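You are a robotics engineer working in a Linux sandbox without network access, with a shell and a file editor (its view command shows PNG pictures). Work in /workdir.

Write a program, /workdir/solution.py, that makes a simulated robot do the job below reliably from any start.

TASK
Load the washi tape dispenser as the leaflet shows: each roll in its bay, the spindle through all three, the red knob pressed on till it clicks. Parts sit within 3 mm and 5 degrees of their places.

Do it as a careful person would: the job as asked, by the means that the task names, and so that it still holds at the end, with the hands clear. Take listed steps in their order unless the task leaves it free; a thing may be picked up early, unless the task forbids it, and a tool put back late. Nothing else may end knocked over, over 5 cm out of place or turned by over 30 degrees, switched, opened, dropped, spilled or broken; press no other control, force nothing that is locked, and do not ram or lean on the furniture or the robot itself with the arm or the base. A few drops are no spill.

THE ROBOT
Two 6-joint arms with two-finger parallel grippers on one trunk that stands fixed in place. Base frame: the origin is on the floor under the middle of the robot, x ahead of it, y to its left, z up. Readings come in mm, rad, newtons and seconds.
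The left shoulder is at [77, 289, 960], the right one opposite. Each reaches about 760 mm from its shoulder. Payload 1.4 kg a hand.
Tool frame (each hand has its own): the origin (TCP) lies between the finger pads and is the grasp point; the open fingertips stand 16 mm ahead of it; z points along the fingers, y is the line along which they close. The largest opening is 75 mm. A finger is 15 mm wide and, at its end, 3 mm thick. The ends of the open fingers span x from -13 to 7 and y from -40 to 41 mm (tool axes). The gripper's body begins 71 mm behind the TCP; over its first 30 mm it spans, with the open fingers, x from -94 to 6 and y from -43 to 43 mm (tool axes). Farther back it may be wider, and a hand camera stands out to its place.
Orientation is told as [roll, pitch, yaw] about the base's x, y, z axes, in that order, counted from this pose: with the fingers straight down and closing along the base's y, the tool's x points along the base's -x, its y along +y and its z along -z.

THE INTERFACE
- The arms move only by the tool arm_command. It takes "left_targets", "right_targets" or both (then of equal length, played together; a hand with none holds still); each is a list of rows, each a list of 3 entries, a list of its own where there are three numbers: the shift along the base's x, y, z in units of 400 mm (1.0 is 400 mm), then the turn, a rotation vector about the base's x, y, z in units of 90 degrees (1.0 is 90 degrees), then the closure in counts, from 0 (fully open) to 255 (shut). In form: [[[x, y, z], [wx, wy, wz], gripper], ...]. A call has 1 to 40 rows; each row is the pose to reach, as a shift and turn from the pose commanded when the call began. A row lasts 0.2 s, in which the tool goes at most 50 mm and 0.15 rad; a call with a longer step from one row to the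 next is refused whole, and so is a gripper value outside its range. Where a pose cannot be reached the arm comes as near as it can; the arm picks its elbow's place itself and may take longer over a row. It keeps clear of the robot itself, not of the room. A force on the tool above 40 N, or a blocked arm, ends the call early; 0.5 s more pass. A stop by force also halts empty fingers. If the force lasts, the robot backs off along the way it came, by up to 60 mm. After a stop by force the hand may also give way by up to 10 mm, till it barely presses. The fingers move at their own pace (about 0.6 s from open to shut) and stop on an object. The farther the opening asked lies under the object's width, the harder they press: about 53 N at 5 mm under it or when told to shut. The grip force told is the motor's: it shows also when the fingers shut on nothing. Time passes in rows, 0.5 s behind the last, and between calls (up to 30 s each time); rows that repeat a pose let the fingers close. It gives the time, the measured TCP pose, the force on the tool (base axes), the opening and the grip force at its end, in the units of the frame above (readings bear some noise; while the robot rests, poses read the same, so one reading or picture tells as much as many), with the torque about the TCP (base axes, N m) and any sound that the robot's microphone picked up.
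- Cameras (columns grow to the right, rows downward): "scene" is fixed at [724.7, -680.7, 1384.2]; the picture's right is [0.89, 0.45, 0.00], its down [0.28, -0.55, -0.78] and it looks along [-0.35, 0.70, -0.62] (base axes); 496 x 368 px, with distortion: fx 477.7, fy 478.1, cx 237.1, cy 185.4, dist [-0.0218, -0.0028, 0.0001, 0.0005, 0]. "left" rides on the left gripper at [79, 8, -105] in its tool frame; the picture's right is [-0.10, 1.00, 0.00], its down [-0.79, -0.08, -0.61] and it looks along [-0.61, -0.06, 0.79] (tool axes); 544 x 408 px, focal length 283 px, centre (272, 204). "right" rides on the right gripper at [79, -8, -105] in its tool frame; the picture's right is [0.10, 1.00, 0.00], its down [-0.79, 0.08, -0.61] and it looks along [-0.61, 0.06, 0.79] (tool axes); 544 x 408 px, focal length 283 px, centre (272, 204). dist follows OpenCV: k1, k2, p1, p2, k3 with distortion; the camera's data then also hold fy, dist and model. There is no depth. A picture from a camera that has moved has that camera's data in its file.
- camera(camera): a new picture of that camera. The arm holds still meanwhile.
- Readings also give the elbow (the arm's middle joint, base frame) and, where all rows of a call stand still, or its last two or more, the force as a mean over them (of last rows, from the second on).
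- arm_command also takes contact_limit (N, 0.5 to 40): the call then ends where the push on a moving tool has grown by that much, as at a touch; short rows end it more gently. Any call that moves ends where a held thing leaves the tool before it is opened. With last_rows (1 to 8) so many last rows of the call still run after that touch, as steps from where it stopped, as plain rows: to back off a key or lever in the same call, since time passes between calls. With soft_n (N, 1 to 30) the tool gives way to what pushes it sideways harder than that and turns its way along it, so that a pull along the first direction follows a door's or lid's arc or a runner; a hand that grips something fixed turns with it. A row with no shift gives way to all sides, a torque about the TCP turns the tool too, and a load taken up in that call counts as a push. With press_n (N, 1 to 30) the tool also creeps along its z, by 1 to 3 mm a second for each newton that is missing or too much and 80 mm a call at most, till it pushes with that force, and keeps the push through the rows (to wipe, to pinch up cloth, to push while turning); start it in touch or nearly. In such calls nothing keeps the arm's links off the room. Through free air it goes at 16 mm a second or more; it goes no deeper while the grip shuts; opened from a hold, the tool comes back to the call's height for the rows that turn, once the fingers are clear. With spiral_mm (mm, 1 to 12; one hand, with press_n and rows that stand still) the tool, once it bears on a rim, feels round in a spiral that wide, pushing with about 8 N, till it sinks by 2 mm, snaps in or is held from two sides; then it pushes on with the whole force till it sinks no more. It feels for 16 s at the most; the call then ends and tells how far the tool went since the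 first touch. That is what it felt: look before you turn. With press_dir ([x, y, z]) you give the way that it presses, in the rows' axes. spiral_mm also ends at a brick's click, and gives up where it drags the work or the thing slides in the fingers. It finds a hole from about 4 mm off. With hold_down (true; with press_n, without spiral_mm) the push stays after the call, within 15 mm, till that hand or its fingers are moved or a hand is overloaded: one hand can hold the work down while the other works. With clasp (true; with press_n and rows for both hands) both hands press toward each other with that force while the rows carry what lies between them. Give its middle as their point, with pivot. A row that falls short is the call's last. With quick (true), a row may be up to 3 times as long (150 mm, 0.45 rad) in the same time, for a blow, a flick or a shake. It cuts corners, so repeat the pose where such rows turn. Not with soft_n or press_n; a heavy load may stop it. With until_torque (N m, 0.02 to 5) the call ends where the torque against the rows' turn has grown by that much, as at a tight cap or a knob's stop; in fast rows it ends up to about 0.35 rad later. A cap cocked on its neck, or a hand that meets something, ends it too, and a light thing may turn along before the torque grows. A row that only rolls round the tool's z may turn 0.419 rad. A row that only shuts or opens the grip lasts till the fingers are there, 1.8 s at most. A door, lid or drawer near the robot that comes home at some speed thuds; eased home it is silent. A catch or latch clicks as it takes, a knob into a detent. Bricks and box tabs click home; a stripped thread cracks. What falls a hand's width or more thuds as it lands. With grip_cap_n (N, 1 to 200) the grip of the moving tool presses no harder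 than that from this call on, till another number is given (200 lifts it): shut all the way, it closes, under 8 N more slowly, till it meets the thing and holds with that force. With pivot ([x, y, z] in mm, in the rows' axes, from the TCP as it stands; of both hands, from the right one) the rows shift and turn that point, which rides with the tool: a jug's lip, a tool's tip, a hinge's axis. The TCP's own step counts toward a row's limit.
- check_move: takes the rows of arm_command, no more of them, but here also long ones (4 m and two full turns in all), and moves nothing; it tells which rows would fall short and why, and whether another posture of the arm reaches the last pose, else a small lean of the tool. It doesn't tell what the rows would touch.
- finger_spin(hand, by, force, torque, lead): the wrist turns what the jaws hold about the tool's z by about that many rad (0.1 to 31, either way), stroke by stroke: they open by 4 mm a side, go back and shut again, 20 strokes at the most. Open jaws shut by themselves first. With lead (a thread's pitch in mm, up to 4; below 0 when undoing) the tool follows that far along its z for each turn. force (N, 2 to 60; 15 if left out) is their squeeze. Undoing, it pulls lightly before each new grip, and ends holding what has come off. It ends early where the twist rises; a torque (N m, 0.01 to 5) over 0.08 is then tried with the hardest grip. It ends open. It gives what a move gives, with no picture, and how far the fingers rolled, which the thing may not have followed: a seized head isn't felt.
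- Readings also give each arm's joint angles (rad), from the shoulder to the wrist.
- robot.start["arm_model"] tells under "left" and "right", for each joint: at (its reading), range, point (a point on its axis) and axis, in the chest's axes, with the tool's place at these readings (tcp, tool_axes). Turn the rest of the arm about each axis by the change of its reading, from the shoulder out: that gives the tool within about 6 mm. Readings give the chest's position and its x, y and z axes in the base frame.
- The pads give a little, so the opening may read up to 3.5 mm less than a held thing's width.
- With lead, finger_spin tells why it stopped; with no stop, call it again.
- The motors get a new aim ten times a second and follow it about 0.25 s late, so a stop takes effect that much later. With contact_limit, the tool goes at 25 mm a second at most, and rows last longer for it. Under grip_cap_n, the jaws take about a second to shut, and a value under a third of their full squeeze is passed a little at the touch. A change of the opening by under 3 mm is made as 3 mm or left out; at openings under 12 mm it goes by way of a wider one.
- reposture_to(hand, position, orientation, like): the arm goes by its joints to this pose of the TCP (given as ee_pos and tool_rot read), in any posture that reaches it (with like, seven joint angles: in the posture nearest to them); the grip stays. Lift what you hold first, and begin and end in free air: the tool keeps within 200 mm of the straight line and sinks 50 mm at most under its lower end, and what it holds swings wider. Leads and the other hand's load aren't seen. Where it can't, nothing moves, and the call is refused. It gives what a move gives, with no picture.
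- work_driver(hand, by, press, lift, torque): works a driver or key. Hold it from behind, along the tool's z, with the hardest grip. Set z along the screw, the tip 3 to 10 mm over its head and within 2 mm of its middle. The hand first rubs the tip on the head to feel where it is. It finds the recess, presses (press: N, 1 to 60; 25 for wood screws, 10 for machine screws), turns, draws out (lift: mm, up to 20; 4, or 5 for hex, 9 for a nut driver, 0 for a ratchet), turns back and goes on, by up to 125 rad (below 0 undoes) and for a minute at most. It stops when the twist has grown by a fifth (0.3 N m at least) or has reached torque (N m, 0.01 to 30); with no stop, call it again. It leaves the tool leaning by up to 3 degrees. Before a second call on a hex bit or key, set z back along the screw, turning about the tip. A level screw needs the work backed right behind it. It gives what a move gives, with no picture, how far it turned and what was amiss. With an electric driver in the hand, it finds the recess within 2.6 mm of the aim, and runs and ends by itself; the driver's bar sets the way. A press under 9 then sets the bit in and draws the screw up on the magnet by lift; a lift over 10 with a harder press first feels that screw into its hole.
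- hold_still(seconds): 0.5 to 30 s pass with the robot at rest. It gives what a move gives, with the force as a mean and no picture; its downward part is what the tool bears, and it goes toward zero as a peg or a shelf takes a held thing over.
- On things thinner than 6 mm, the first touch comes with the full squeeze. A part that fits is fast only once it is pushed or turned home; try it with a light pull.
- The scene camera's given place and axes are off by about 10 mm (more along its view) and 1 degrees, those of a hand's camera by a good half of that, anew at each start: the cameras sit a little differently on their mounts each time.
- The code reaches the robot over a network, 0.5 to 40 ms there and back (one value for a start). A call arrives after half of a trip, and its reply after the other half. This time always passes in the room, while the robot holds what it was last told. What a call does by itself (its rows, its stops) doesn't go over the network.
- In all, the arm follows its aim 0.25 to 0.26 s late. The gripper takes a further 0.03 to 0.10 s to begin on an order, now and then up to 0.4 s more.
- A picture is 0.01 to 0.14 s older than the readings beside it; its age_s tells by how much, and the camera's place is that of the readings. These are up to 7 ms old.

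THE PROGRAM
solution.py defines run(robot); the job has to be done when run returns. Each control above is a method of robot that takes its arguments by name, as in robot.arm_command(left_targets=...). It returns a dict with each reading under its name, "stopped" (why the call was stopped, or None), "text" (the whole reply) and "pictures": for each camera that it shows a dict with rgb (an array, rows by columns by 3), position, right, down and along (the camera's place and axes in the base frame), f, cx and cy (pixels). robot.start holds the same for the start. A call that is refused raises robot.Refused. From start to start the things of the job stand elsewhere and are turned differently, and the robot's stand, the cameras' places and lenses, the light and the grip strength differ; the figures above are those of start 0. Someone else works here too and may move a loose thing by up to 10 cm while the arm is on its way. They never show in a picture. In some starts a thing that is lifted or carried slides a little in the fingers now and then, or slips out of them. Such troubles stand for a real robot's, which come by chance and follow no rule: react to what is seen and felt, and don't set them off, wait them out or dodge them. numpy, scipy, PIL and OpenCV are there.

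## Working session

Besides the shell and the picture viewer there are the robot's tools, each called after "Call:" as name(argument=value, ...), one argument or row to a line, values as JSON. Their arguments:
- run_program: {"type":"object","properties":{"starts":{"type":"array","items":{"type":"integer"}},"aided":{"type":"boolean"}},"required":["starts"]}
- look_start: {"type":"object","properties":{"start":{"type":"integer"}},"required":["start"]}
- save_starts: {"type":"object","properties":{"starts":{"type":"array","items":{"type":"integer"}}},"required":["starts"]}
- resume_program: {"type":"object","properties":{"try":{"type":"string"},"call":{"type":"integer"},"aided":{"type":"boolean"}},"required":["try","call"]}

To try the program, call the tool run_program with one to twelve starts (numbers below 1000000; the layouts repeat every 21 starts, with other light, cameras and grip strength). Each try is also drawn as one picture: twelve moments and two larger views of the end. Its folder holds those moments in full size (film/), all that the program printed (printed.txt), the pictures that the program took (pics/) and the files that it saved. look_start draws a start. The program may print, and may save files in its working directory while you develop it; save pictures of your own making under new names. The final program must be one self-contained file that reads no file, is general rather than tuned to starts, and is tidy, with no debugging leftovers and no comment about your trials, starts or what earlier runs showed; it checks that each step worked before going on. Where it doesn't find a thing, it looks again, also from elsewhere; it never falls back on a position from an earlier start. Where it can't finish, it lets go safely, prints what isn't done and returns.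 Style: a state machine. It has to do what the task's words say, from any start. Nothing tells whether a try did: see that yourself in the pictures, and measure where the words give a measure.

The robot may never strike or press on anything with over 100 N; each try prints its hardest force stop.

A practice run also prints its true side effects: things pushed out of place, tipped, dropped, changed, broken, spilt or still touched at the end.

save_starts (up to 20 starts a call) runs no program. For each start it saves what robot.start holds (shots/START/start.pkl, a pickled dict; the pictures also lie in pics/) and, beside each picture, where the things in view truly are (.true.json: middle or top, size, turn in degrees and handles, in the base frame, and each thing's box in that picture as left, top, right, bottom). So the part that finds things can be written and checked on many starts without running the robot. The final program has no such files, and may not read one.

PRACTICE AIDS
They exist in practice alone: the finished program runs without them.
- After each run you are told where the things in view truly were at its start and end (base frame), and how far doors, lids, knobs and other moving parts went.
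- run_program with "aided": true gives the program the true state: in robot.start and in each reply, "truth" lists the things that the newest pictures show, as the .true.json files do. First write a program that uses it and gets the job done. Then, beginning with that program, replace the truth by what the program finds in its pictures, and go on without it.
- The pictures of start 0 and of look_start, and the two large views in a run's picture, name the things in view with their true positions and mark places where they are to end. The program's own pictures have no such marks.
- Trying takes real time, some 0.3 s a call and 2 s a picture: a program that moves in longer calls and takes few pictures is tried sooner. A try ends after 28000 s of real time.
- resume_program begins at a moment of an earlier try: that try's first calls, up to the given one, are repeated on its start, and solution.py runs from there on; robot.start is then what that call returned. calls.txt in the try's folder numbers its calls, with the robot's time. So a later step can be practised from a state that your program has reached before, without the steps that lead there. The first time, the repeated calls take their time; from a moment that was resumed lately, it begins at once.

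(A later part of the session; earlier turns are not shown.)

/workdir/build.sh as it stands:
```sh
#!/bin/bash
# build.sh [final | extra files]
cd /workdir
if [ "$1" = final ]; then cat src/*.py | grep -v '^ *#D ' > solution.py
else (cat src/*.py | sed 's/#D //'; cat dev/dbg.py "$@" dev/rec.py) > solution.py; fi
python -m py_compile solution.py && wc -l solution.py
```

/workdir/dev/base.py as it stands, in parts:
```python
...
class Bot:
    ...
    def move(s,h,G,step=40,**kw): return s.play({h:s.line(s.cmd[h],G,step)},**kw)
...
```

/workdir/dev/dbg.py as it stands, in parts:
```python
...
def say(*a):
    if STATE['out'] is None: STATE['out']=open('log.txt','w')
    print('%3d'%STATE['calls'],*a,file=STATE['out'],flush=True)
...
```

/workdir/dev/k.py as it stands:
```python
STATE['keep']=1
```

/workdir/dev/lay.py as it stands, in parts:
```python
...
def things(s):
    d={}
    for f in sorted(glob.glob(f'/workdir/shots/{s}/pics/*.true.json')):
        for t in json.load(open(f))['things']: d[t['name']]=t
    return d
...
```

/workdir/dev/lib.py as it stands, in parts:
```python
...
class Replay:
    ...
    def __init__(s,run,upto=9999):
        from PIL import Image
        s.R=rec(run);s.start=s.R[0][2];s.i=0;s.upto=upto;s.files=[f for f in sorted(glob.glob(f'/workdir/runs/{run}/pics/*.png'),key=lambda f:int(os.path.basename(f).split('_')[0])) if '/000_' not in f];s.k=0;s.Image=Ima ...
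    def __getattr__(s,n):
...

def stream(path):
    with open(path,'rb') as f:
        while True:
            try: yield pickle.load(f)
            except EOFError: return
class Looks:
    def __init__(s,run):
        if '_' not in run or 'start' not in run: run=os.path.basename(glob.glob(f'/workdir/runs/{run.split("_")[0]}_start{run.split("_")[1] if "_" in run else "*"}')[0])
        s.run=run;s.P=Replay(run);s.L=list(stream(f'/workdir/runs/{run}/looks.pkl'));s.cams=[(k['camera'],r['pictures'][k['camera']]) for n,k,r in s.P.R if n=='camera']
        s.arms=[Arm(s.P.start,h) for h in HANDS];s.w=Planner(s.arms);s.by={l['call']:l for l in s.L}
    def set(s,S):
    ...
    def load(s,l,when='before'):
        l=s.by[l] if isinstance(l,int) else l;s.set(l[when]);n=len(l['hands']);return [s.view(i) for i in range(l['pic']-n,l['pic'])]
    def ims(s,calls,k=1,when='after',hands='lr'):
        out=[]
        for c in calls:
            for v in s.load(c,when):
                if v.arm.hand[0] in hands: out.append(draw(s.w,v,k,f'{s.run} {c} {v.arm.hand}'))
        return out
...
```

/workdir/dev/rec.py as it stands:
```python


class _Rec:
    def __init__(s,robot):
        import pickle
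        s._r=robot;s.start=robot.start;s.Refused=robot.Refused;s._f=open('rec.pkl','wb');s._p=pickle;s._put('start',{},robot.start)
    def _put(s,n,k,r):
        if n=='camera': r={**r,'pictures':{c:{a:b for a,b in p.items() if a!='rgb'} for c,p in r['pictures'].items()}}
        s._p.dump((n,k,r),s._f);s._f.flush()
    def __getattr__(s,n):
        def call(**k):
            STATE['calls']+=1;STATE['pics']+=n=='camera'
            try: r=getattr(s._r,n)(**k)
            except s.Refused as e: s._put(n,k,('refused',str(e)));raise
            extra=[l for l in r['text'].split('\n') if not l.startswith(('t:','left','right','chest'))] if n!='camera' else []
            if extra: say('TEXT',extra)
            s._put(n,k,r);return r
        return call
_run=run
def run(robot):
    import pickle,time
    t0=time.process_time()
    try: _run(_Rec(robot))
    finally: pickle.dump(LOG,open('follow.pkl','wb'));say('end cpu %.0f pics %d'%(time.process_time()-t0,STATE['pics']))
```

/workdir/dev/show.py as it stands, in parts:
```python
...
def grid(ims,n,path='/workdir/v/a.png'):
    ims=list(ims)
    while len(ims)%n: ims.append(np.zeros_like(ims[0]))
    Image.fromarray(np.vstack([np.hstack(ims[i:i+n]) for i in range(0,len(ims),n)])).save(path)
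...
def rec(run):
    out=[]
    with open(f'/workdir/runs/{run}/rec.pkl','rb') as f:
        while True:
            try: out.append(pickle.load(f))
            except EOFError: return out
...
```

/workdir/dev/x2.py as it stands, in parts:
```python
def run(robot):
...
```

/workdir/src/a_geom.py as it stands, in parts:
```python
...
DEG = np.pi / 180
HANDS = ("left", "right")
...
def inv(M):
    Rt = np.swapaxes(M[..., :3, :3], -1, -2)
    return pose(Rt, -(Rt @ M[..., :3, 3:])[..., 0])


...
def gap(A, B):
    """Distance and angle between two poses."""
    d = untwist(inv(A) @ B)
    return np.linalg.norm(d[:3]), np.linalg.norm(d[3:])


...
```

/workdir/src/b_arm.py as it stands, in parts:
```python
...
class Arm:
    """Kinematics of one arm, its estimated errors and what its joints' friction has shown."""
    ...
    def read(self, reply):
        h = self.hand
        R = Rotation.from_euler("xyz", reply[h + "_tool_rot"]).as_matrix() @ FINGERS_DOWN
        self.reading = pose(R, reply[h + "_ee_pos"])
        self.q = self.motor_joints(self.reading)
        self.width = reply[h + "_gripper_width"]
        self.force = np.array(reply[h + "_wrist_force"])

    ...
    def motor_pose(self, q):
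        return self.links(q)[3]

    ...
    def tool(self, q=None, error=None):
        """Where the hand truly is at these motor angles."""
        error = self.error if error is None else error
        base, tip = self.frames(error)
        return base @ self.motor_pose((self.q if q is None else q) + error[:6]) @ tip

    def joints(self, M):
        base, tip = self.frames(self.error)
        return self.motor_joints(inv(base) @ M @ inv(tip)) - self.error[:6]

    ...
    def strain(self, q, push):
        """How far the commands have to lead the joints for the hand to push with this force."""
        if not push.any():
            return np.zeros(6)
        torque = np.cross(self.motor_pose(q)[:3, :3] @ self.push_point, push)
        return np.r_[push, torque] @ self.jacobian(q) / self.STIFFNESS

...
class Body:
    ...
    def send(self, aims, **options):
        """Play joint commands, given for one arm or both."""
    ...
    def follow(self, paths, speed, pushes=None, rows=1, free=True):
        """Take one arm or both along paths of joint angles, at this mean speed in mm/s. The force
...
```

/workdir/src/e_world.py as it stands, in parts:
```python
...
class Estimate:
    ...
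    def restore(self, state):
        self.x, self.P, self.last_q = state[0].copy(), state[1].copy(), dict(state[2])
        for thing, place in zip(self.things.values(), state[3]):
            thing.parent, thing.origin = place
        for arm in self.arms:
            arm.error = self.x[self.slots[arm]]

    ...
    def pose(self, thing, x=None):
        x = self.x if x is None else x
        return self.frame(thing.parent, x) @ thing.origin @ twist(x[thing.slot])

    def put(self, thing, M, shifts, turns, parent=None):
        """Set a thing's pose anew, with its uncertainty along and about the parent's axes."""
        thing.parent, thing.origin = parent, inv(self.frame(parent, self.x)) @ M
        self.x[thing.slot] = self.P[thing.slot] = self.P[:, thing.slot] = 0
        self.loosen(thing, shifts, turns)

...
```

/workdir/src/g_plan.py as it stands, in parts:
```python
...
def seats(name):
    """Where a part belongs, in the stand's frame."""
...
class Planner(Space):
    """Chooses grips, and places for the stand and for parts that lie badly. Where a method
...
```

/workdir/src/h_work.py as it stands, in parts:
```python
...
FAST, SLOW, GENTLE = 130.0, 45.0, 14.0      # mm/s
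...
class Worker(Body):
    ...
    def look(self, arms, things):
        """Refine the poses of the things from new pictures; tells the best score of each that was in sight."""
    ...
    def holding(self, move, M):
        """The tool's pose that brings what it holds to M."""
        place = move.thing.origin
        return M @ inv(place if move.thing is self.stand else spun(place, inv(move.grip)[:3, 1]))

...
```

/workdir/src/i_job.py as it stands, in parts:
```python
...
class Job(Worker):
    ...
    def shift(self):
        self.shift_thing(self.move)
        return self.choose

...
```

View /workdir/v/a.png

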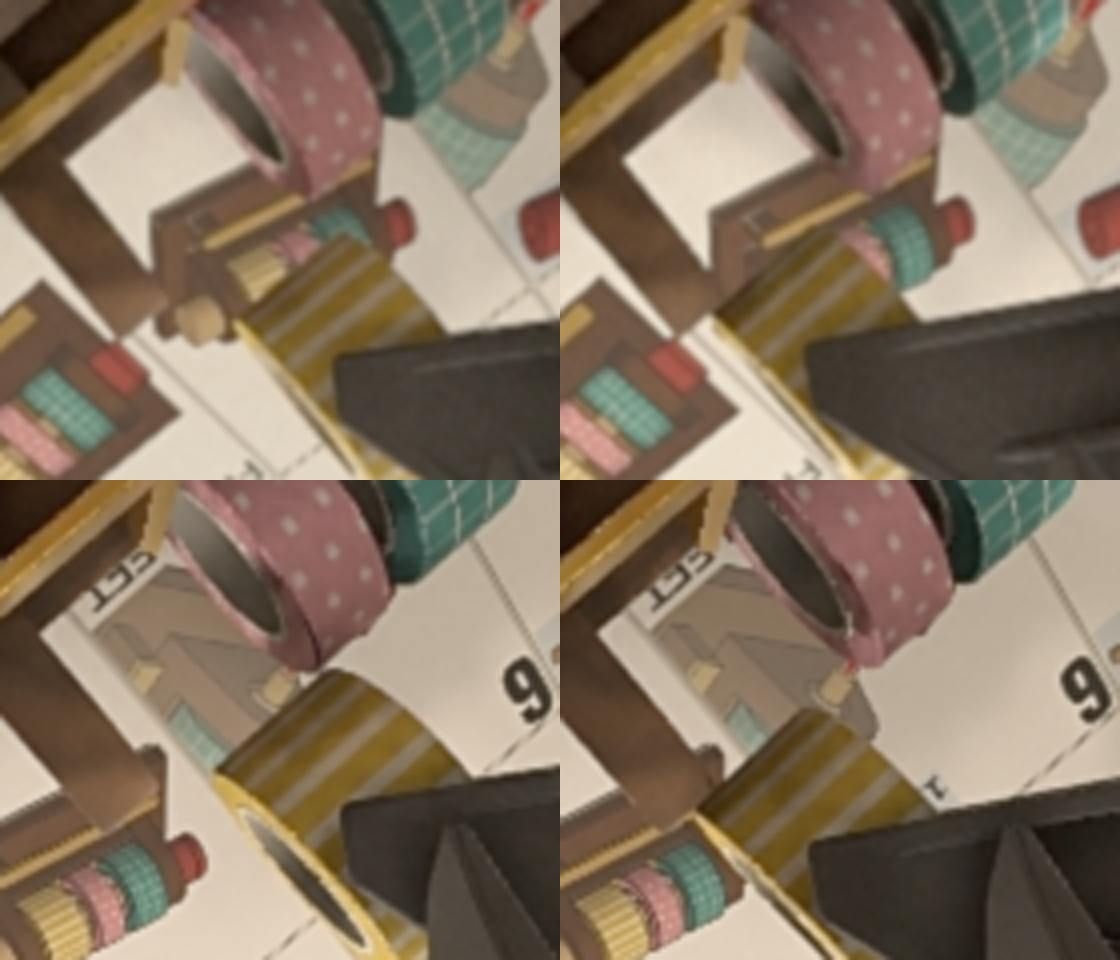

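```bash
cd /workdir/dev; export OMP_NUM_THREADS=1; ls ../runs/015_start18/pics | head -30 | tr '\n' ' '; python - <<'E'
s=open('lib.py').read()
s=s.replace("s.arms=[Arm(s.P.start,h) for h in HANDS];s.w=Planner(s.arms)","s.arms=[Arm(s.P.start if len(s.P.start['pictures'])>2 and 'arm_model' in s.P.start else first_start(run),h) for h in HANDS];s.w=Planner(s.arms)")
s=s.replace("def stream(path):","""def first_start(run):
    for f in sorted(glob.glob('/workdir/runs/*_%s/rec.pkl'%run.split('_')[1]))[::-1]:
        st=pickle.load(open(f,'rb'))[2]
        if len(st['pictures'])>2 and st['t']==0: return st
def stream(path):""")
s=s.replace("if '/000_' not in f];s.k=0","if '/000_' not in f][-sum(x[0]=='camera' for x in s.R):];s.k=0")
open('lib.py','w').write(s)
E
python - <<'E'
from lib import *
L=Looks('015_start18');cs=[l['call'] for l in L.L];print(cs);grid(L.ims([cs[1],cs[2],cs[3],cs[-1]]),3)
E
```

```text
254_right.json 254_right.png 255_left.json 255_left.png 256_right.json 256_right.png 258_right.json 258_right.png 263_right.json 263_right.png 268_left.json 268_left.png 269_right.json 269_right.png 274_left.json 274_left.png 280_left.json 280_left.png 284_left.json 284_left.png 285_left.json 285_left.png 286_right.json 286_right.png [2, 4, 8, 14, 19, 24, 28, 30]
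```

View /workdir/v/a.png

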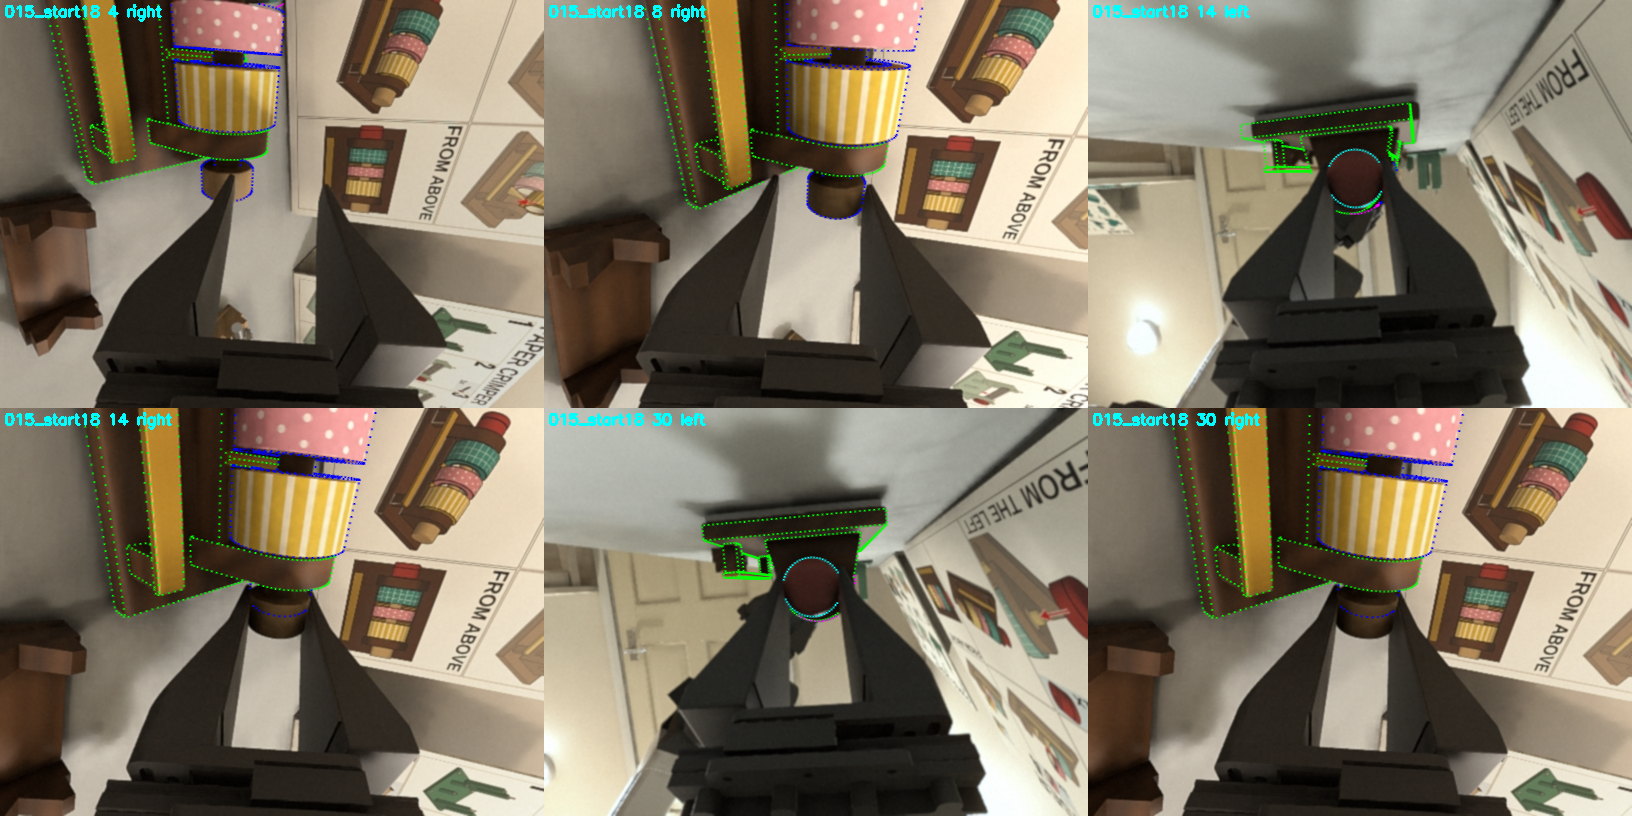

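```bash
cd /workdir && tail -3 runs/015_start18/calls.txt; cat > dev/x3.py <<'E'
def run(robot):
    job=restore(robot,'015_start18',30);STATE['calls']=0;w=job.world;left,right=job.arms;move=job.move;spindle=w.things['spindle'];knob=move.thing
    w.put(spindle,w.pose(w.stand)@shift(9,0,0)@seats('spindle')[0],(1,.4,.4),(0,.3*DEG,.3*DEG),w.stand)
    w.put(spindle,w.pose(spindle),(1,.4,.4),(0,.3*DEG,.3*DEG),right)
    S=w.pose(w.stand);ax=S[:3,0]
    left.push_point=knob.origin[:3,3];right.push_point=spindle.origin[:3,3]
    gl=left.joints(job.holding(move,S@move.end));gr=right.joints(pose(p=-9*ax)@right.tool())
    for F in (1.5,3,5,7,10,13,16,20,24,28):
        try: job.follow({left:[gl],right:[gr]},GENTLE,{left:F*ax,right:-F*ax},rows=6,free=False)
        except Stopped as e: say('STOP',e);break
        if F in(3,7,13,20): job.look([right],[w.stand,spindle])
        M=inv(S)@w.pose(knob);N=inv(S)@w.pose(spindle)
        say(F,'knob',M[:3,3],M[:3,0]*57,'head',N[:3,3],N[:3,0]*57,'apart %.1f'%np.linalg.norm(M[:3,3]-N[:3,3]),'F',left.force@S[:3,:3],right.force@S[:3,:3],'lead',[np.round(gap(a.motor_pose(a.aim),a.reading),2) for a in job.arms])
        if 'click' in job.heard: break
    job.look(job.arms,[w.stand,spindle,knob])
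E
./build.sh dev/k.py dev/x3.py
```

```text
249 364.5 s camera
250 364.8 s camera
251 364.9 s camera
1790 solution.py
```

Call:
resume_program(
  try="015_start18",
  call=251,
)

```text
start 18: the program ran to its end; ended at 385 s after 13 calls; force stops 0; side effects: washi spindle is still touched; washi knob is still touched; picture: runs/016_start18/film.png
truly, at the start (base frame, mm): dispenser stand middle [554.0, -10.0, 772.0], turned -44.0 degrees; teal washi roll middle [384.0, 41.0, 750.0], turned -157.0 degrees; pink washi roll middle [403.0, 155.0, 748.0], turned -46.0 degrees; yellow washi roll middle [431.0, -56.0, 753.0], turned 168.0 degrees; spindle middle [535.0, -142.0, 764.0], turned -66.0 degrees; red end knob middle [356.0, 112.0, 749.0], turned -22.0 degrees; spindle rest middle [538.0, -148.0, 752.0], turned -66.0 degrees; dispenser leaflet middle [652.0, 129.0, 880.0], turned -45.0 degrees
truly, at the end (base frame, mm): dispenser stand middle [546.0, -18.0, 772.0], turned -52.0 degrees; teal washi roll middle [536.0, 9.0, 783.0], turned -142.0 degrees; pink washi roll middle [551.0, -10.0, 783.0], turned 38.0 degrees; yellow washi roll middle [568.0, -31.0, 783.0], turned -142.0 degrees; spindle middle [555.0, -15.0, 783.0], turned -142.0 degrees; red end knob middle [516.0, 35.0, 783.0], turned 38.0 degrees; spindle rest middle [537.0, -148.0, 752.0], turned -65.0 degrees; dispenser leaflet middle [652.0, 129.0, 880.0], turned -45.0 degrees; plain fluted roller middle [738.0, -238.0, 767.0], turned 87.0 degrees; roller rest middle [716.0, -260.0, 754.0], turned -45.0 degrees; red-wheeled roller middle [701.0, -291.0, 767.0], turned 105.0 degrees
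```

```bash
cd /workdir; cat runs/016_start18/log.txt | cut -c1-260
```

```text
  1 1.5 knob [-62.4   8.6  42.1] [57.  -0.1 -0.1] head [66.7  7.8 42.9] [-57.    1.   -0.7] apart 129.1 F [-2.4  0.8 -0.5] [2.7 0.5 0. ] lead [array([11.9,  0. ]), array([18.1,  0.1])]
  3     pic 1 r stand 0.54 
  3     pic 1 r spindle 0.64 
  3 3 knob [-62.2   8.4  42.3] [57.  -0.1 -0.2] head [62.2  9.3 42. ] [-57.   -0.2  -0.1] apart 124.4 F [-4.5 -1.3  1.2] [ 3.2 -0.7 -0.2] lead [array([21.1,  0.1]), array([20.6,  0.1])]
  4 5 knob [-61.7   7.9  43. ] [57.  -0.1 -0. ] head [61.4  9.3 42.2] [-57.   -0.3  -0.2] apart 123.1 F [-5.1 -1.  -0.3] [5.1 0.8 0.7] lead [array([33.1,  0.1]), array([33.2,  0.1])]
  6     loosen stand right [-2.1 -0.4  0.5  0.1  0.1  0. ]
  6     pic 2 r stand 0.54 
  6     pic 2 r spindle 0.81 
  6 7 knob [-61.8   8.2  43.5] [57.  -0.2  0.1] head [61.   9.8 42.3] [-57.   -0.6  -0.3] apart 122.8 F [-6.  -0.7  0.2] [7.3 1.5 1. ] lead [array([45.2,  0.1]), array([45.9,  0.1])]
  7 10 knob [-61.2   8.1  44. ] [57.  -0.5  0.2] head [59.6  9.3 41.8] [-57.   -0.6  -0.2] apart 120.8 F [-10.6  -0.9   0.7] [10.5  1.6  0.4] lead [array([63.6,  0.2]), array([64.1,  0.2])]
  9     loosen stand right [-3.  -0.4 -0.1 -0.   0.2  0.3]
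  9     pic 3 r stand 0.55 
  9     pic 3 r spindle 0.81 
  9 13 knob [-60.4   7.6  44.8] [57.  -0.4  0.2] head [59.3  9.5 42.3] [-57.   -0.9  -0.3] apart 119.7 F [-13.7  -1.4  -0.3] [12.1 -0.6  0.8] lead [array([81.6,  0.3]), array([82.6,  0.3])]
 10 16 knob [-59.9   7.7  45.9] [57.  -0.5  0.5] head [57.7  9.4 42.7] [-57.   -1.   -0.1] apart 117.7 F [-15.4  -0.   -0.5] [14.  -0.4 -0.7] lead [array([99.2,  0.3]), array([100.1,   0.3])]
 11 TEXT ['heard: snap', 'stops so far: 1', 'stopped in row 9 (left hand): the arm was blocked; the commanded pose is now the measured one']
 11 STOP stopped in row 9 (left hand): the arm was blocked; the commanded pose is now the measured one
 13     pic 5 l stand 0.31 LOW
 13     pic 5 l knob 0.72 
 13     loosen stand right [ 5.1  1.5 -0.6  0.1 -0.3 -0.2]
 13     pic 5 r stand 0.51 
 13     pic 5 r spindle 0.76 
 13 end cpu 2 pics 5
```

```bash
cd /workdir && sed -i "s/for F in (1.5,3,5,7,10,13,16,20,24,28):/for F in (1.5,3,5,7,10,13,15,16,17,18,19,20,22,24,26,28,30,27,24,20,16,12,8,4,0):/; /if F in(3,7/d; /if 'click' in/d; s/rows=6,free/rows=3,free/; s/np.round(gap(a.motor_pose(a.aim),a.reading),2) for a in job.arms\]/(round(gap(a.motor_pose(a.aim),a.reading)[0]),int(1e3*np.abs(a.aim-a.q).max())) for a in job.arms]/" dev/x3.py && ./build.sh dev/k.py dev/x3.py
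```

```text
1788 solution.py
```

Call:
resume_program(
  try="015_start18",
  call=251,
)

```text
start 18: the program ran to its end; ended at 385 s after 13 calls; force stops 0; side effects: washi spindle is still touched; washi knob is still touched; picture: runs/017_start18/film.png
truly, at the start (base frame, mm): dispenser stand middle [554.0, -10.0, 772.0], turned -44.0 degrees; teal washi roll middle [384.0, 41.0, 750.0], turned -157.0 degrees; pink washi roll middle [403.0, 155.0, 748.0], turned -46.0 degrees; yellow washi roll middle [431.0, -56.0, 753.0], turned 168.0 degrees; spindle middle [535.0, -142.0, 764.0], turned -66.0 degrees; red end knob middle [356.0, 112.0, 749.0], turned -22.0 degrees; spindle rest middle [538.0, -148.0, 752.0], turned -66.0 degrees; dispenser leaflet middle [652.0, 129.0, 880.0], turned -45.0 degrees
truly, at the end (base frame, mm): dispenser stand middle [546.0, -18.0, 772.0], turned -52.0 degrees; teal washi roll middle [536.0, 9.0, 783.0], turned -142.0 degrees; pink washi roll middle [551.0, -10.0, 783.0], turned 38.0 degrees; yellow washi roll middle [568.0, -31.0, 783.0], turned -142.0 degrees; spindle middle [556.0, -15.0, 783.0], turned -142.0 degrees; red end knob middle [516.0, 35.0, 783.0], turned 38.0 degrees; spindle rest middle [537.0, -148.0, 752.0], turned -65.0 degrees; dispenser leaflet middle [652.0, 129.0, 880.0], turned -45.0 degrees; plain fluted roller middle [738.0, -238.0, 767.0], turned 87.0 degrees; roller rest middle [716.0, -260.0, 754.0], turned -45.0 degrees; red-wheeled roller middle [701.0, -291.0, 767.0], turned 105.0 degrees
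```

```bash
cd /workdir; cat runs/017_start18/log.txt | cut -c1-260
```

```text
  1 1.5 knob [-62.2   8.5  42.1] [57.  -0.1 -0.1] head [66.6  7.8 43.1] [-57.    1.   -0.7] apart 128.8 F [-2.1  0.7 -0.6] [ 3.7 -0.3 -0.3] lead [(12, 22), (18, 34)]
  2 3 knob [-62.    8.4  42.4] [57.  -0.1 -0. ] head [65.1  8.  43.2] [-57.    0.9  -0.5] apart 127.1 F [-4.2 -0.3 -0.7] [4.2 0.2 0.1] lead [(21, 41), (27, 54)]
  3 5 knob [-61.9   8.2  43.1] [57.  -0.2  0.1] head [57.9  9.2 42.3] [-57.    0.1  -0.2] apart 119.8 F [-3.7 -0.   0.5] [ 4.7  0.9 -0.1] lead [(33, 69), (34, 81)]
  4 7 knob [-61.6   8.1  43.6] [57.  -0.2  0.1] head [57.1  8.5 41.5] [-57.    0.1  -0.1] apart 118.8 F [-5.2  0.   0.2] [ 4.5 -2.7  1.1] lead [(45, 99), (46, 110)]
  5 10 knob [-60.9   8.3  43.9] [57.  -0.3  0.2] head [55.5  8.8 42.1] [-57.   -0.1   0. ] apart 116.4 F [-10.1   0.3   0.7] [ 9.2 -0.4 -1.1] lead [(64, 143), (64, 153)]
  6 13 knob [-60.2   7.9  44.6] [57.  -0.3  0.3] head [54.1  8.9 42.2] [-57.   -0.3   0.2] apart 114.3 F [-13.4   0.3  -0. ] [12.7  0.2  0.8] lead [(81, 185), (82, 194)]
  7 15 knob [-60.2   7.9  45.4] [57.  -0.3  0.4] head [53.2  9.  42.2] [-57.   -0.6   0.3] apart 113.4 F [-14.8  -0.7  -0.3] [13.7  0.8  0.5] lead [(93, 211), (94, 219)]
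  8 16 knob [-60.    7.9  45.8] [57.  -0.3  0.4] head [52.3  8.5 41.5] [-57.   -0.3   0.5] apart 112.3 F [-16.5  -0.6  -0.7] [15.5  1.1  0.9] lead [(99, 228), (100, 235)]
  9 TEXT ['heard: snap']
  9 17 knob [-59.6   7.4  45.8] [57.  -0.5  0.6] head [51.4  8.7 42. ] [-57.   -0.8   0.5] apart 111.1 F [-15.4   0.1  -0. ] [16.2 -0.7  0.9] lead [(105, 235), (105, 247)]
 10 18 knob [-59.4   7.3  45.9] [57.  -0.6  0.6] head [50.8  8.5 41.8] [-57.   -0.8   0.5] apart 110.3 F [-17.   -0.    0.5] [18.3  0.4  0.3] lead [(112, 251), (111, 261)]
 11 TEXT ['stops so far: 1', 'stopped in row 6 (left hand): the arm was blocked; the commanded pose is now the measured one']
 11 STOP stopped in row 6 (left hand): the arm was blocked; the commanded pose is now the measured one
 13     pic 2 l stand 0.31 LOW
 13     pic 2 l knob 0.71 
 13     pic 2 r stand 0.54 
 13     pic 2 r spindle 0.78 
 13 end cpu 1 pics 2
```

```bash
cd /workdir && cat > dev/x4.py <<'E'
def run(robot):
    job=restore(robot,'015_start18',30);STATE['calls']=0;w=job.world;left,right=job.arms;move=job.move;spindle=w.things['spindle'];knob=move.thing
    w.put(spindle,w.pose(w.stand)@shift(9,0,0)@seats('spindle')[0],(1,.4,.4),(0,.3*DEG,.3*DEG),right)
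    S=w.pose(w.stand);ax=S[:3,0]
    left.push_point=knob.origin[:3,3];right.push_point=spindle.origin[:3,3]
    gl=left.joints(job.holding(move,S@move.end));gr=right.joints(pose(p=-9*ax)@right.tool())
    def tell(F):
        M=inv(S)@w.pose(knob);N=inv(S)@w.pose(spindle)
        say(F,'knob',M[:3,3],'head',N[:3,3],'F',left.force@ax//.1/10,right.force@ax//.1/10,'lead',[(round(gap(a.motor_pose(a.aim),a.reading)[0]),int(1e3*gap(a.motor_pose(a.aim),a.reading)[1]),int(1e3*np.abs(a.aim-a.q).max())) for a in job.arms])
    def ramp(Fs,**k):
        try: job.send({a:[g+a.bias+a.strain(g,s*F*ax) for F in Fs] for a,g,s in((left,gl,1),(right,gr,-1))},**k);tell(Fs[-1]);return True
        except Stopped as e: say('STOP',Fs);tell(0);return False
    def up(to=16):
        for F in np.arange(0,to,4): 
            if not ramp([F+1,F+2,F+3,F+4]): return
    say('B: up-down in one call');up();ramp([17,18,19,20,21,22,23,24,25,26,27,28,26,24,22,20,18,16]) and ramp([14,12,10,8,6,4,2,0])
    say('C: one long ramp');ramp(list(np.arange(1,25)*1.)+list(np.arange(22,-1,-2.)))
    say('D: fine');up()
    for F in np.arange(17,24,.5):
        if not ramp([F,F]): break
    say('E: pulse');up();ramp([21,26,26,21,16]) and ramp([14,12,10,8,6,4,2,0])
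    say('F: clasp');up(12)
    r=robot.arm_command(left_targets=[[[0,0,0],[0,0,0],255]]*15,right_targets=[[[0,0,0],[0,0,0],255]]*15,press_n=22,clasp=True)
    for a in job.arms: a.read(r)
    tell('clasp')
    r=robot.hold_still(seconds=1)
    for a in job.arms: a.read(r)
    tell('after')
E
./build.sh dev/k.py dev/x4.py
```

```text
1803 solution.py
```

Call:
resume_program(
  try="015_start18",
  call=251,
)

```text
start 18: the program ran to its end; ended at 410 s after 27 calls; force stops 0; side effects: washi stand is still touched; washi spindle is still touched; washi knob is still touched; picture: runs/018_start18/film.png
truly, at the start (base frame, mm): dispenser stand middle [554.0, -10.0, 772.0], turned -44.0 degrees; teal washi roll middle [384.0, 41.0, 750.0], turned -157.0 degrees; pink washi roll middle [403.0, 155.0, 748.0], turned -46.0 degrees; yellow washi roll middle [431.0, -56.0, 753.0], turned 168.0 degrees; spindle middle [535.0, -142.0, 764.0], turned -66.0 degrees; red end knob middle [356.0, 112.0, 749.0], turned -22.0 degrees; spindle rest middle [538.0, -148.0, 752.0], turned -66.0 degrees; dispenser leaflet middle [652.0, 129.0, 880.0], turned -45.0 degrees
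truly, at the end (base frame, mm): dispenser stand middle [554.0, -31.0, 772.0], turned -54.0 degrees; teal washi roll middle [545.0, -5.0, 783.0], turned -144.0 degrees; pink washi roll middle [560.0, -24.0, 784.0], turned 36.0 degrees; yellow washi roll middle [576.0, -46.0, 783.0], turned -144.0 degrees; spindle middle [563.0, -29.0, 784.0], turned -148.0 degrees; red end knob middle [526.0, 23.0, 783.0], turned 36.0 degrees; spindle rest middle [537.0, -148.0, 752.0], turned -65.0 degrees; dispenser leaflet middle [652.0, 129.0, 880.0], turned -45.0 degrees; plain fluted roller middle [738.0, -238.0, 767.0], turned 87.0 degrees; roller rest middle [716.0, -260.0, 754.0], turned -45.0 degrees; red-wheeled roller middle [701.0, -291.0, 767.0], turned 105.0 degrees
```

```bash
cd /workdir; cat runs/018_start18/log.txt | sed 's/np.float64//g' | cut -c1-260
```

```text
  0 B: up-down in one call
  1 4 knob [-62.7  10.8  49.2] head [66.9  8.9 42.4] F -7.4 7.5 lead [(23, 76, 56), (35, 104, 61)]
  2 8 knob [-62.3  10.6  50.3] head [64.9  8.9 42.8] F -11.4 9.3 lead [(47, 157, 111), (60, 191, 118)]
  3 12 knob [-61.4  10.5  51. ] head [63.1  8.7 42.3] F -13.9 13.5 lead [(71, 238, 167), (85, 274, 174)]
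  4 16 knob [-60.6  10.5  51.8] head [61.1  8.6 42.6] F -17.9 17.1 lead [(95, 317, 220), (108, 359, 232)]
  5 TEXT ['stops so far: 1', 'stopped in row 12 (right hand): the arm was blocked; the commanded pose is now the measured one']
  5 STOP [17, 18, 19, 20, 21, 22, 23, 24, 25, 26, 27, 28, 26, 24, 22, 20, 18, 16]
  5 0 knob [-66.2   7.7  44.8] head [64.9 11.8 41.2] F -0.7 0.7 lead [(0, 0, 0), (0, 0, 0)]
  5 C: one long ramp
  6 TEXT ['stops so far: 1']
  6 0.0 knob [-62.4  10.1  43.4] head [68.3  9.7 42.8] F -3.5 2.9 lead [(2, 6, 8), (9, 27, 16)]
  6 D: fine
  7 TEXT ['stops so far: 1']
  7 4 knob [-61.8   9.9  44.1] head [66.3  9.7 42.7] F -5.9 7.2 lead [(26, 81, 51), (35, 112, 72)]
  8 TEXT ['stops so far: 1']
  8 8 knob [-61.    9.6  45. ] head [64.2  9.3 42.3] F -11.8 10.6 lead [(50, 162, 108), (60, 197, 129)]
  9 TEXT ['stops so far: 1']
  9 12 knob [-60.2   9.9  45.7] head [62.4  9.1 42.2] F -16.6 11.7 lead [(74, 242, 163), (84, 279, 186)]
 10 TEXT ['stops so far: 1']
 10 16 knob [-59.8   9.6  46.3] head [60.4  9.1 42.4] F -18.1 16.1 lead [(99, 324, 219), (108, 363, 244)]
 11 TEXT ['heard: snap', 'stops so far: 1']
 11 17.0 knob [-57.6   7.8  48.3] head [51.7  7.5 42.8] F -18.9 18.1 lead [(102, 335, 228), (105, 348, 229)]
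 12 TEXT ['stops so far: 1']
 12 17.5 knob [-57.4   7.6  48. ] head [51.3  7.2 42.3] F -20.8 17.2 lead [(105, 346, 236), (108, 359, 238)]
 13 TEXT ['stops so far: 1']
 13 18.0 knob [-57.4   7.6  47.9] head [51.   7.2 42.1] F -22.1 16.7 lead [(109, 357, 243), (111, 369, 245)]
 14 TEXT ['stops so far: 1']
 14 18.5 knob [-57.3   7.6  47.9] head [50.9  7.4 42.5] F -23.6 19.0 lead [(112, 367, 249), (114, 381, 252)]
 15 TEXT ['stops so far: 1']
 15 19.0 knob [-57.3   7.7  48. ] head [50.5  7.3 42.3] F -22.4 19.2 lead [(115, 378, 258), (117, 390, 258)]
 16 TEXT ['stops so far: 2', 'stopped in row 2 (right hand): the arm was blocked (hand on something outside); the commanded pose is now the measured one']
 16 STOP [(19.5), (19.5)]
 16 0 knob [-60.5   8.6  43.5] head [58.8 10.2 41.4] F -4.6 0.9 lead [(0, 0, 0), (0, 0, 0)]
 16 E: pulse
 17 TEXT ['stops so far: 2']
 17 4 knob [-60.4   8.2  44.1] head [57.2  9.4 41. ] F -2.6 3.2 lead [(25, 77, 48), (26, 90, 60)]
 18 TEXT ['stops so far: 2']
 18 8 knob [-59.6   8.3  44.8] head [55.3  9.4 41.6] F -8.0 9.2 lead [(49, 157, 105), (51, 175, 119)]
 19 TEXT ['stops so far: 2']
 19 12 knob [-59.    7.9  45.4] head [53.5  9.2 41.7] F -13.6 12.3 lead [(74, 240, 162), (76, 257, 173)]
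 20 TEXT ['stops so far: 2']
 20 16 knob [-58.1   7.9  46.6] head [51.7  9.1 41.4] F -16.1 16.6 lead [(98, 319, 217), (99, 341, 231)]
 21 TEXT ['stops so far: 2']
 21 16 knob [-58.1   7.8  46.1] head [51.8  9.2 41.5] F -17.3 16.7 lead [(98, 318, 214), (100, 339, 232)]
 22 TEXT ['stops so far: 2']
 22 0 knob [-61.3   9.3  43.3] head [59.8  9.4 41.3] F -0.4 -1.8 lead [(1, 6, 8), (2, 3, 6)]
 22 F: clasp
 23 TEXT ['stops so far: 2']
 23 4 knob [-60.1   8.4  44.2] head [57.3  9.3 41.8] F -5.3 4.2 lead [(25, 76, 49), (26, 86, 58)]
 24 TEXT ['stops so far: 2']
 24 8 knob [-59.4   7.9  44.9] head [55.6  9.  41.3] F -8.2 5.4 lead [(49, 157, 104), (51, 171, 114)]
 25 TEXT ['stops so far: 2']
 25 12 knob [-58.8   8.   45.7] head [53.8  9.  41.8] F -13.0 12.7 lead [(73, 238, 159), (76, 253, 171)]
 26 TEXT ['stops so far: 2']
 26 clasp knob [-44.1   5.8  40.2] head [67.3  5.1 43.4] F -26.2 15.0 lead [(72, 101, 113), (88, 286, 205)]
 27 TEXT ['stops so far: 2']
 27 after knob [-44.1   5.8  40.3] head [67.4  5.1 43.4] F -25.9 14.3 lead [(72, 101, 113), (88, 286, 205)]
 27 end cpu 0 pics 0
```

```bash
cd /workdir
grep -v ' pic ' runs/010_start18/log.txt | grep -B8 -A8 'left the tool' | cut -c1-220; cd dev;export OMP_NUM_THREADS=1; python - <<'E'
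from lib import *
R=rec('010_start18')
for i,(n,k,r) in enumerate(R):
    if n=='arm_command' and r['stopped']: print(i,r['text'],[x for x in r if x not in('text',)],len(k.get('left_targets',[])));print(R[i-2][2].get('left_ee_pos'));print([(t['name'],t['centre'],t['size']) for j in range(i,i+12) for t in R[j][2].get('truth') or [] if 'roll' in t['name'] or 'knob' in t['name']][-6:])
for run in('014_start18','014_start4','012_start18','012_start4','009_start18'):
  for f in pickle.load(open(f'/workdir/runs/{run}/follow.pkl','rb')):
    if f[-1].any() and f[8]>30: 
        a=Arm(rec(run)[0][2],f[1]) if 'a' not in dir() or a.hand!=f[1] else a
        print(run,f[1],int(f[8]),a.motor_pose(f[3])[:3,3]-a.motor_pose(f[4])[:3,3],(f[3]-f[4])*1e3,f[5])
E
```

```text
014_start18 right 44 [3.7 1.9 9.3] [ -0.4 -14.1  -4.1  -5.1   0.5  -0.4] [-1. -1. -1.  1.  0. -1.]
014_start18 right 44 [ 5.9  2.7 12.6] [ -0.8 -12.2 -19.8   3.5   4.2  -0.3] [ 1. -1.  1. -1.  1.  1.]
014_start4 right 44 [ 3.3  1.3 10.9] [ -0.8 -18.9  -0.2  -4.8   1.8   0.3] [ 0. -1. -1.  1.  0.  0.]
014_start4 right 65 [ 4.7  2.  10.8] [ -0.5 -17.4  -4.7  -5.4   6.6  -0.4] [ 1. -1.  1. -1. -1. -1.]
014_start4 left 44 [ 2.4 -2.1  6.5] [  0.1 -12.6  -2.6  -3.9  -0.6  -0. ] [-1. -1. -1.  1.  0. -1.]
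012_start18 left 44 [-0.   0.7  6.2] [ -0.9 -16.4   5.5   3.4   0.6   2.3] [-1. -1. -1.  1.  0. -1.]
012_start18 left 58 [ 0.3 -0.5  3.3] [ 1.6 -4.1 -4.   4.6  4.1  1.5] [ 1.  1. -1. -1. -1. -1.]
012_start4 right 44 [2.7 2.3 6.5] [  1.1 -10.1  -0.4  -9.4   1.1  -0.5] [ 0. -1. -1.  1.  0.  0.]
012_start4 right 66 [ 3.6 -0.2  6.4] [ -3.3 -11.7   0.2  -5.4   3.5  -2.3] [ 1. -1.  1. -1. -1. -1.]
009_start18 right 44 [1.7 1.8 6. ] [  1.4 -10.   -0.6  -4.3   0.7  -1.8] [-1. -1. -1.  1.  0. -1.]
009_start18 right 105 [3.7 0.8 1.2] [  0.3  -1.2   1.8 -14.9  14.5   4. ] [ 1. -1.  1. -1.  1.  1.]
```

```bash
cd /workdir && grep -l 'left the tool' runs/*/log.txt runs/*/printed.txt 2>/dev/null; grep -h 'TEXT' runs/*/log.txt | sed 's/^ *[0-9]* //' | sort | uniq -c | sort -rn | head -20; grep -v ' pic ' $(grep -l 'left the tool' runs/*/log.txt | head -1) | grep -B6 -A3 'left the tool' | cut -c1-200
```

```text
runs/009_start18/log.txt
runs/009_start18/printed.txt
     15 TEXT ['stops so far: 1']
     11 TEXT ['stops so far: 2']
      1 TEXT ['stops so far: 2', 'stopped in row 2 (right hand): the arm was blocked (hand on something outside); the commanded pose is now the measured one']
      1 TEXT ['stops so far: 1', 'stopped in row 6 (left hand): the arm was blocked; the commanded pose is now the measured one']
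      1 TEXT ['stops so far: 1', 'stopped in row 15 (left hand): the arm was blocked; the commanded pose is now the measured one']
      1 TEXT ['stops so far: 1', 'stopped in row 14 (left hand): the arm was blocked; the commanded pose is now the measured one']
      1 TEXT ['stops so far: 1', 'stopped in row 12 (right hand): the arm was blocked; the commanded pose is now the measured one']
      1 TEXT ['stopped in row 18 (left hand): the held thing left the tool; the commanded pose is now the measured one']
      1 TEXT ['heard: snap']
      1 TEXT ['heard: snap', 'stops so far: 1']
      1 TEXT ['heard: snap', 'stops so far: 1', 'stopped in row 9 (left hand): the arm was blocked; the commanded pose is now the measured one']
434 go left 1 2.0
438   glide left 0 miss 1.4 [ 1.2 -0.5  0.5]
440   glide left 0 miss 0.9 [ 0.5 -0.2 -0.6]
442 clasp knob 26.6 [-0.1 -0.9  0.6  0.3  0.   0.1]
443   glide left 0 miss 1.5 [-0.2 -0.5  1.4]
444 go left 1 2.0
445 TEXT ['stopped in row 18 (left hand): the held thing left the tool; the commanded pose is now the measured one']
445 == STATE search
447   glide left 0 miss 2.0 [ 1.6 -1.   0.7]
447 go left 1 2.0
```

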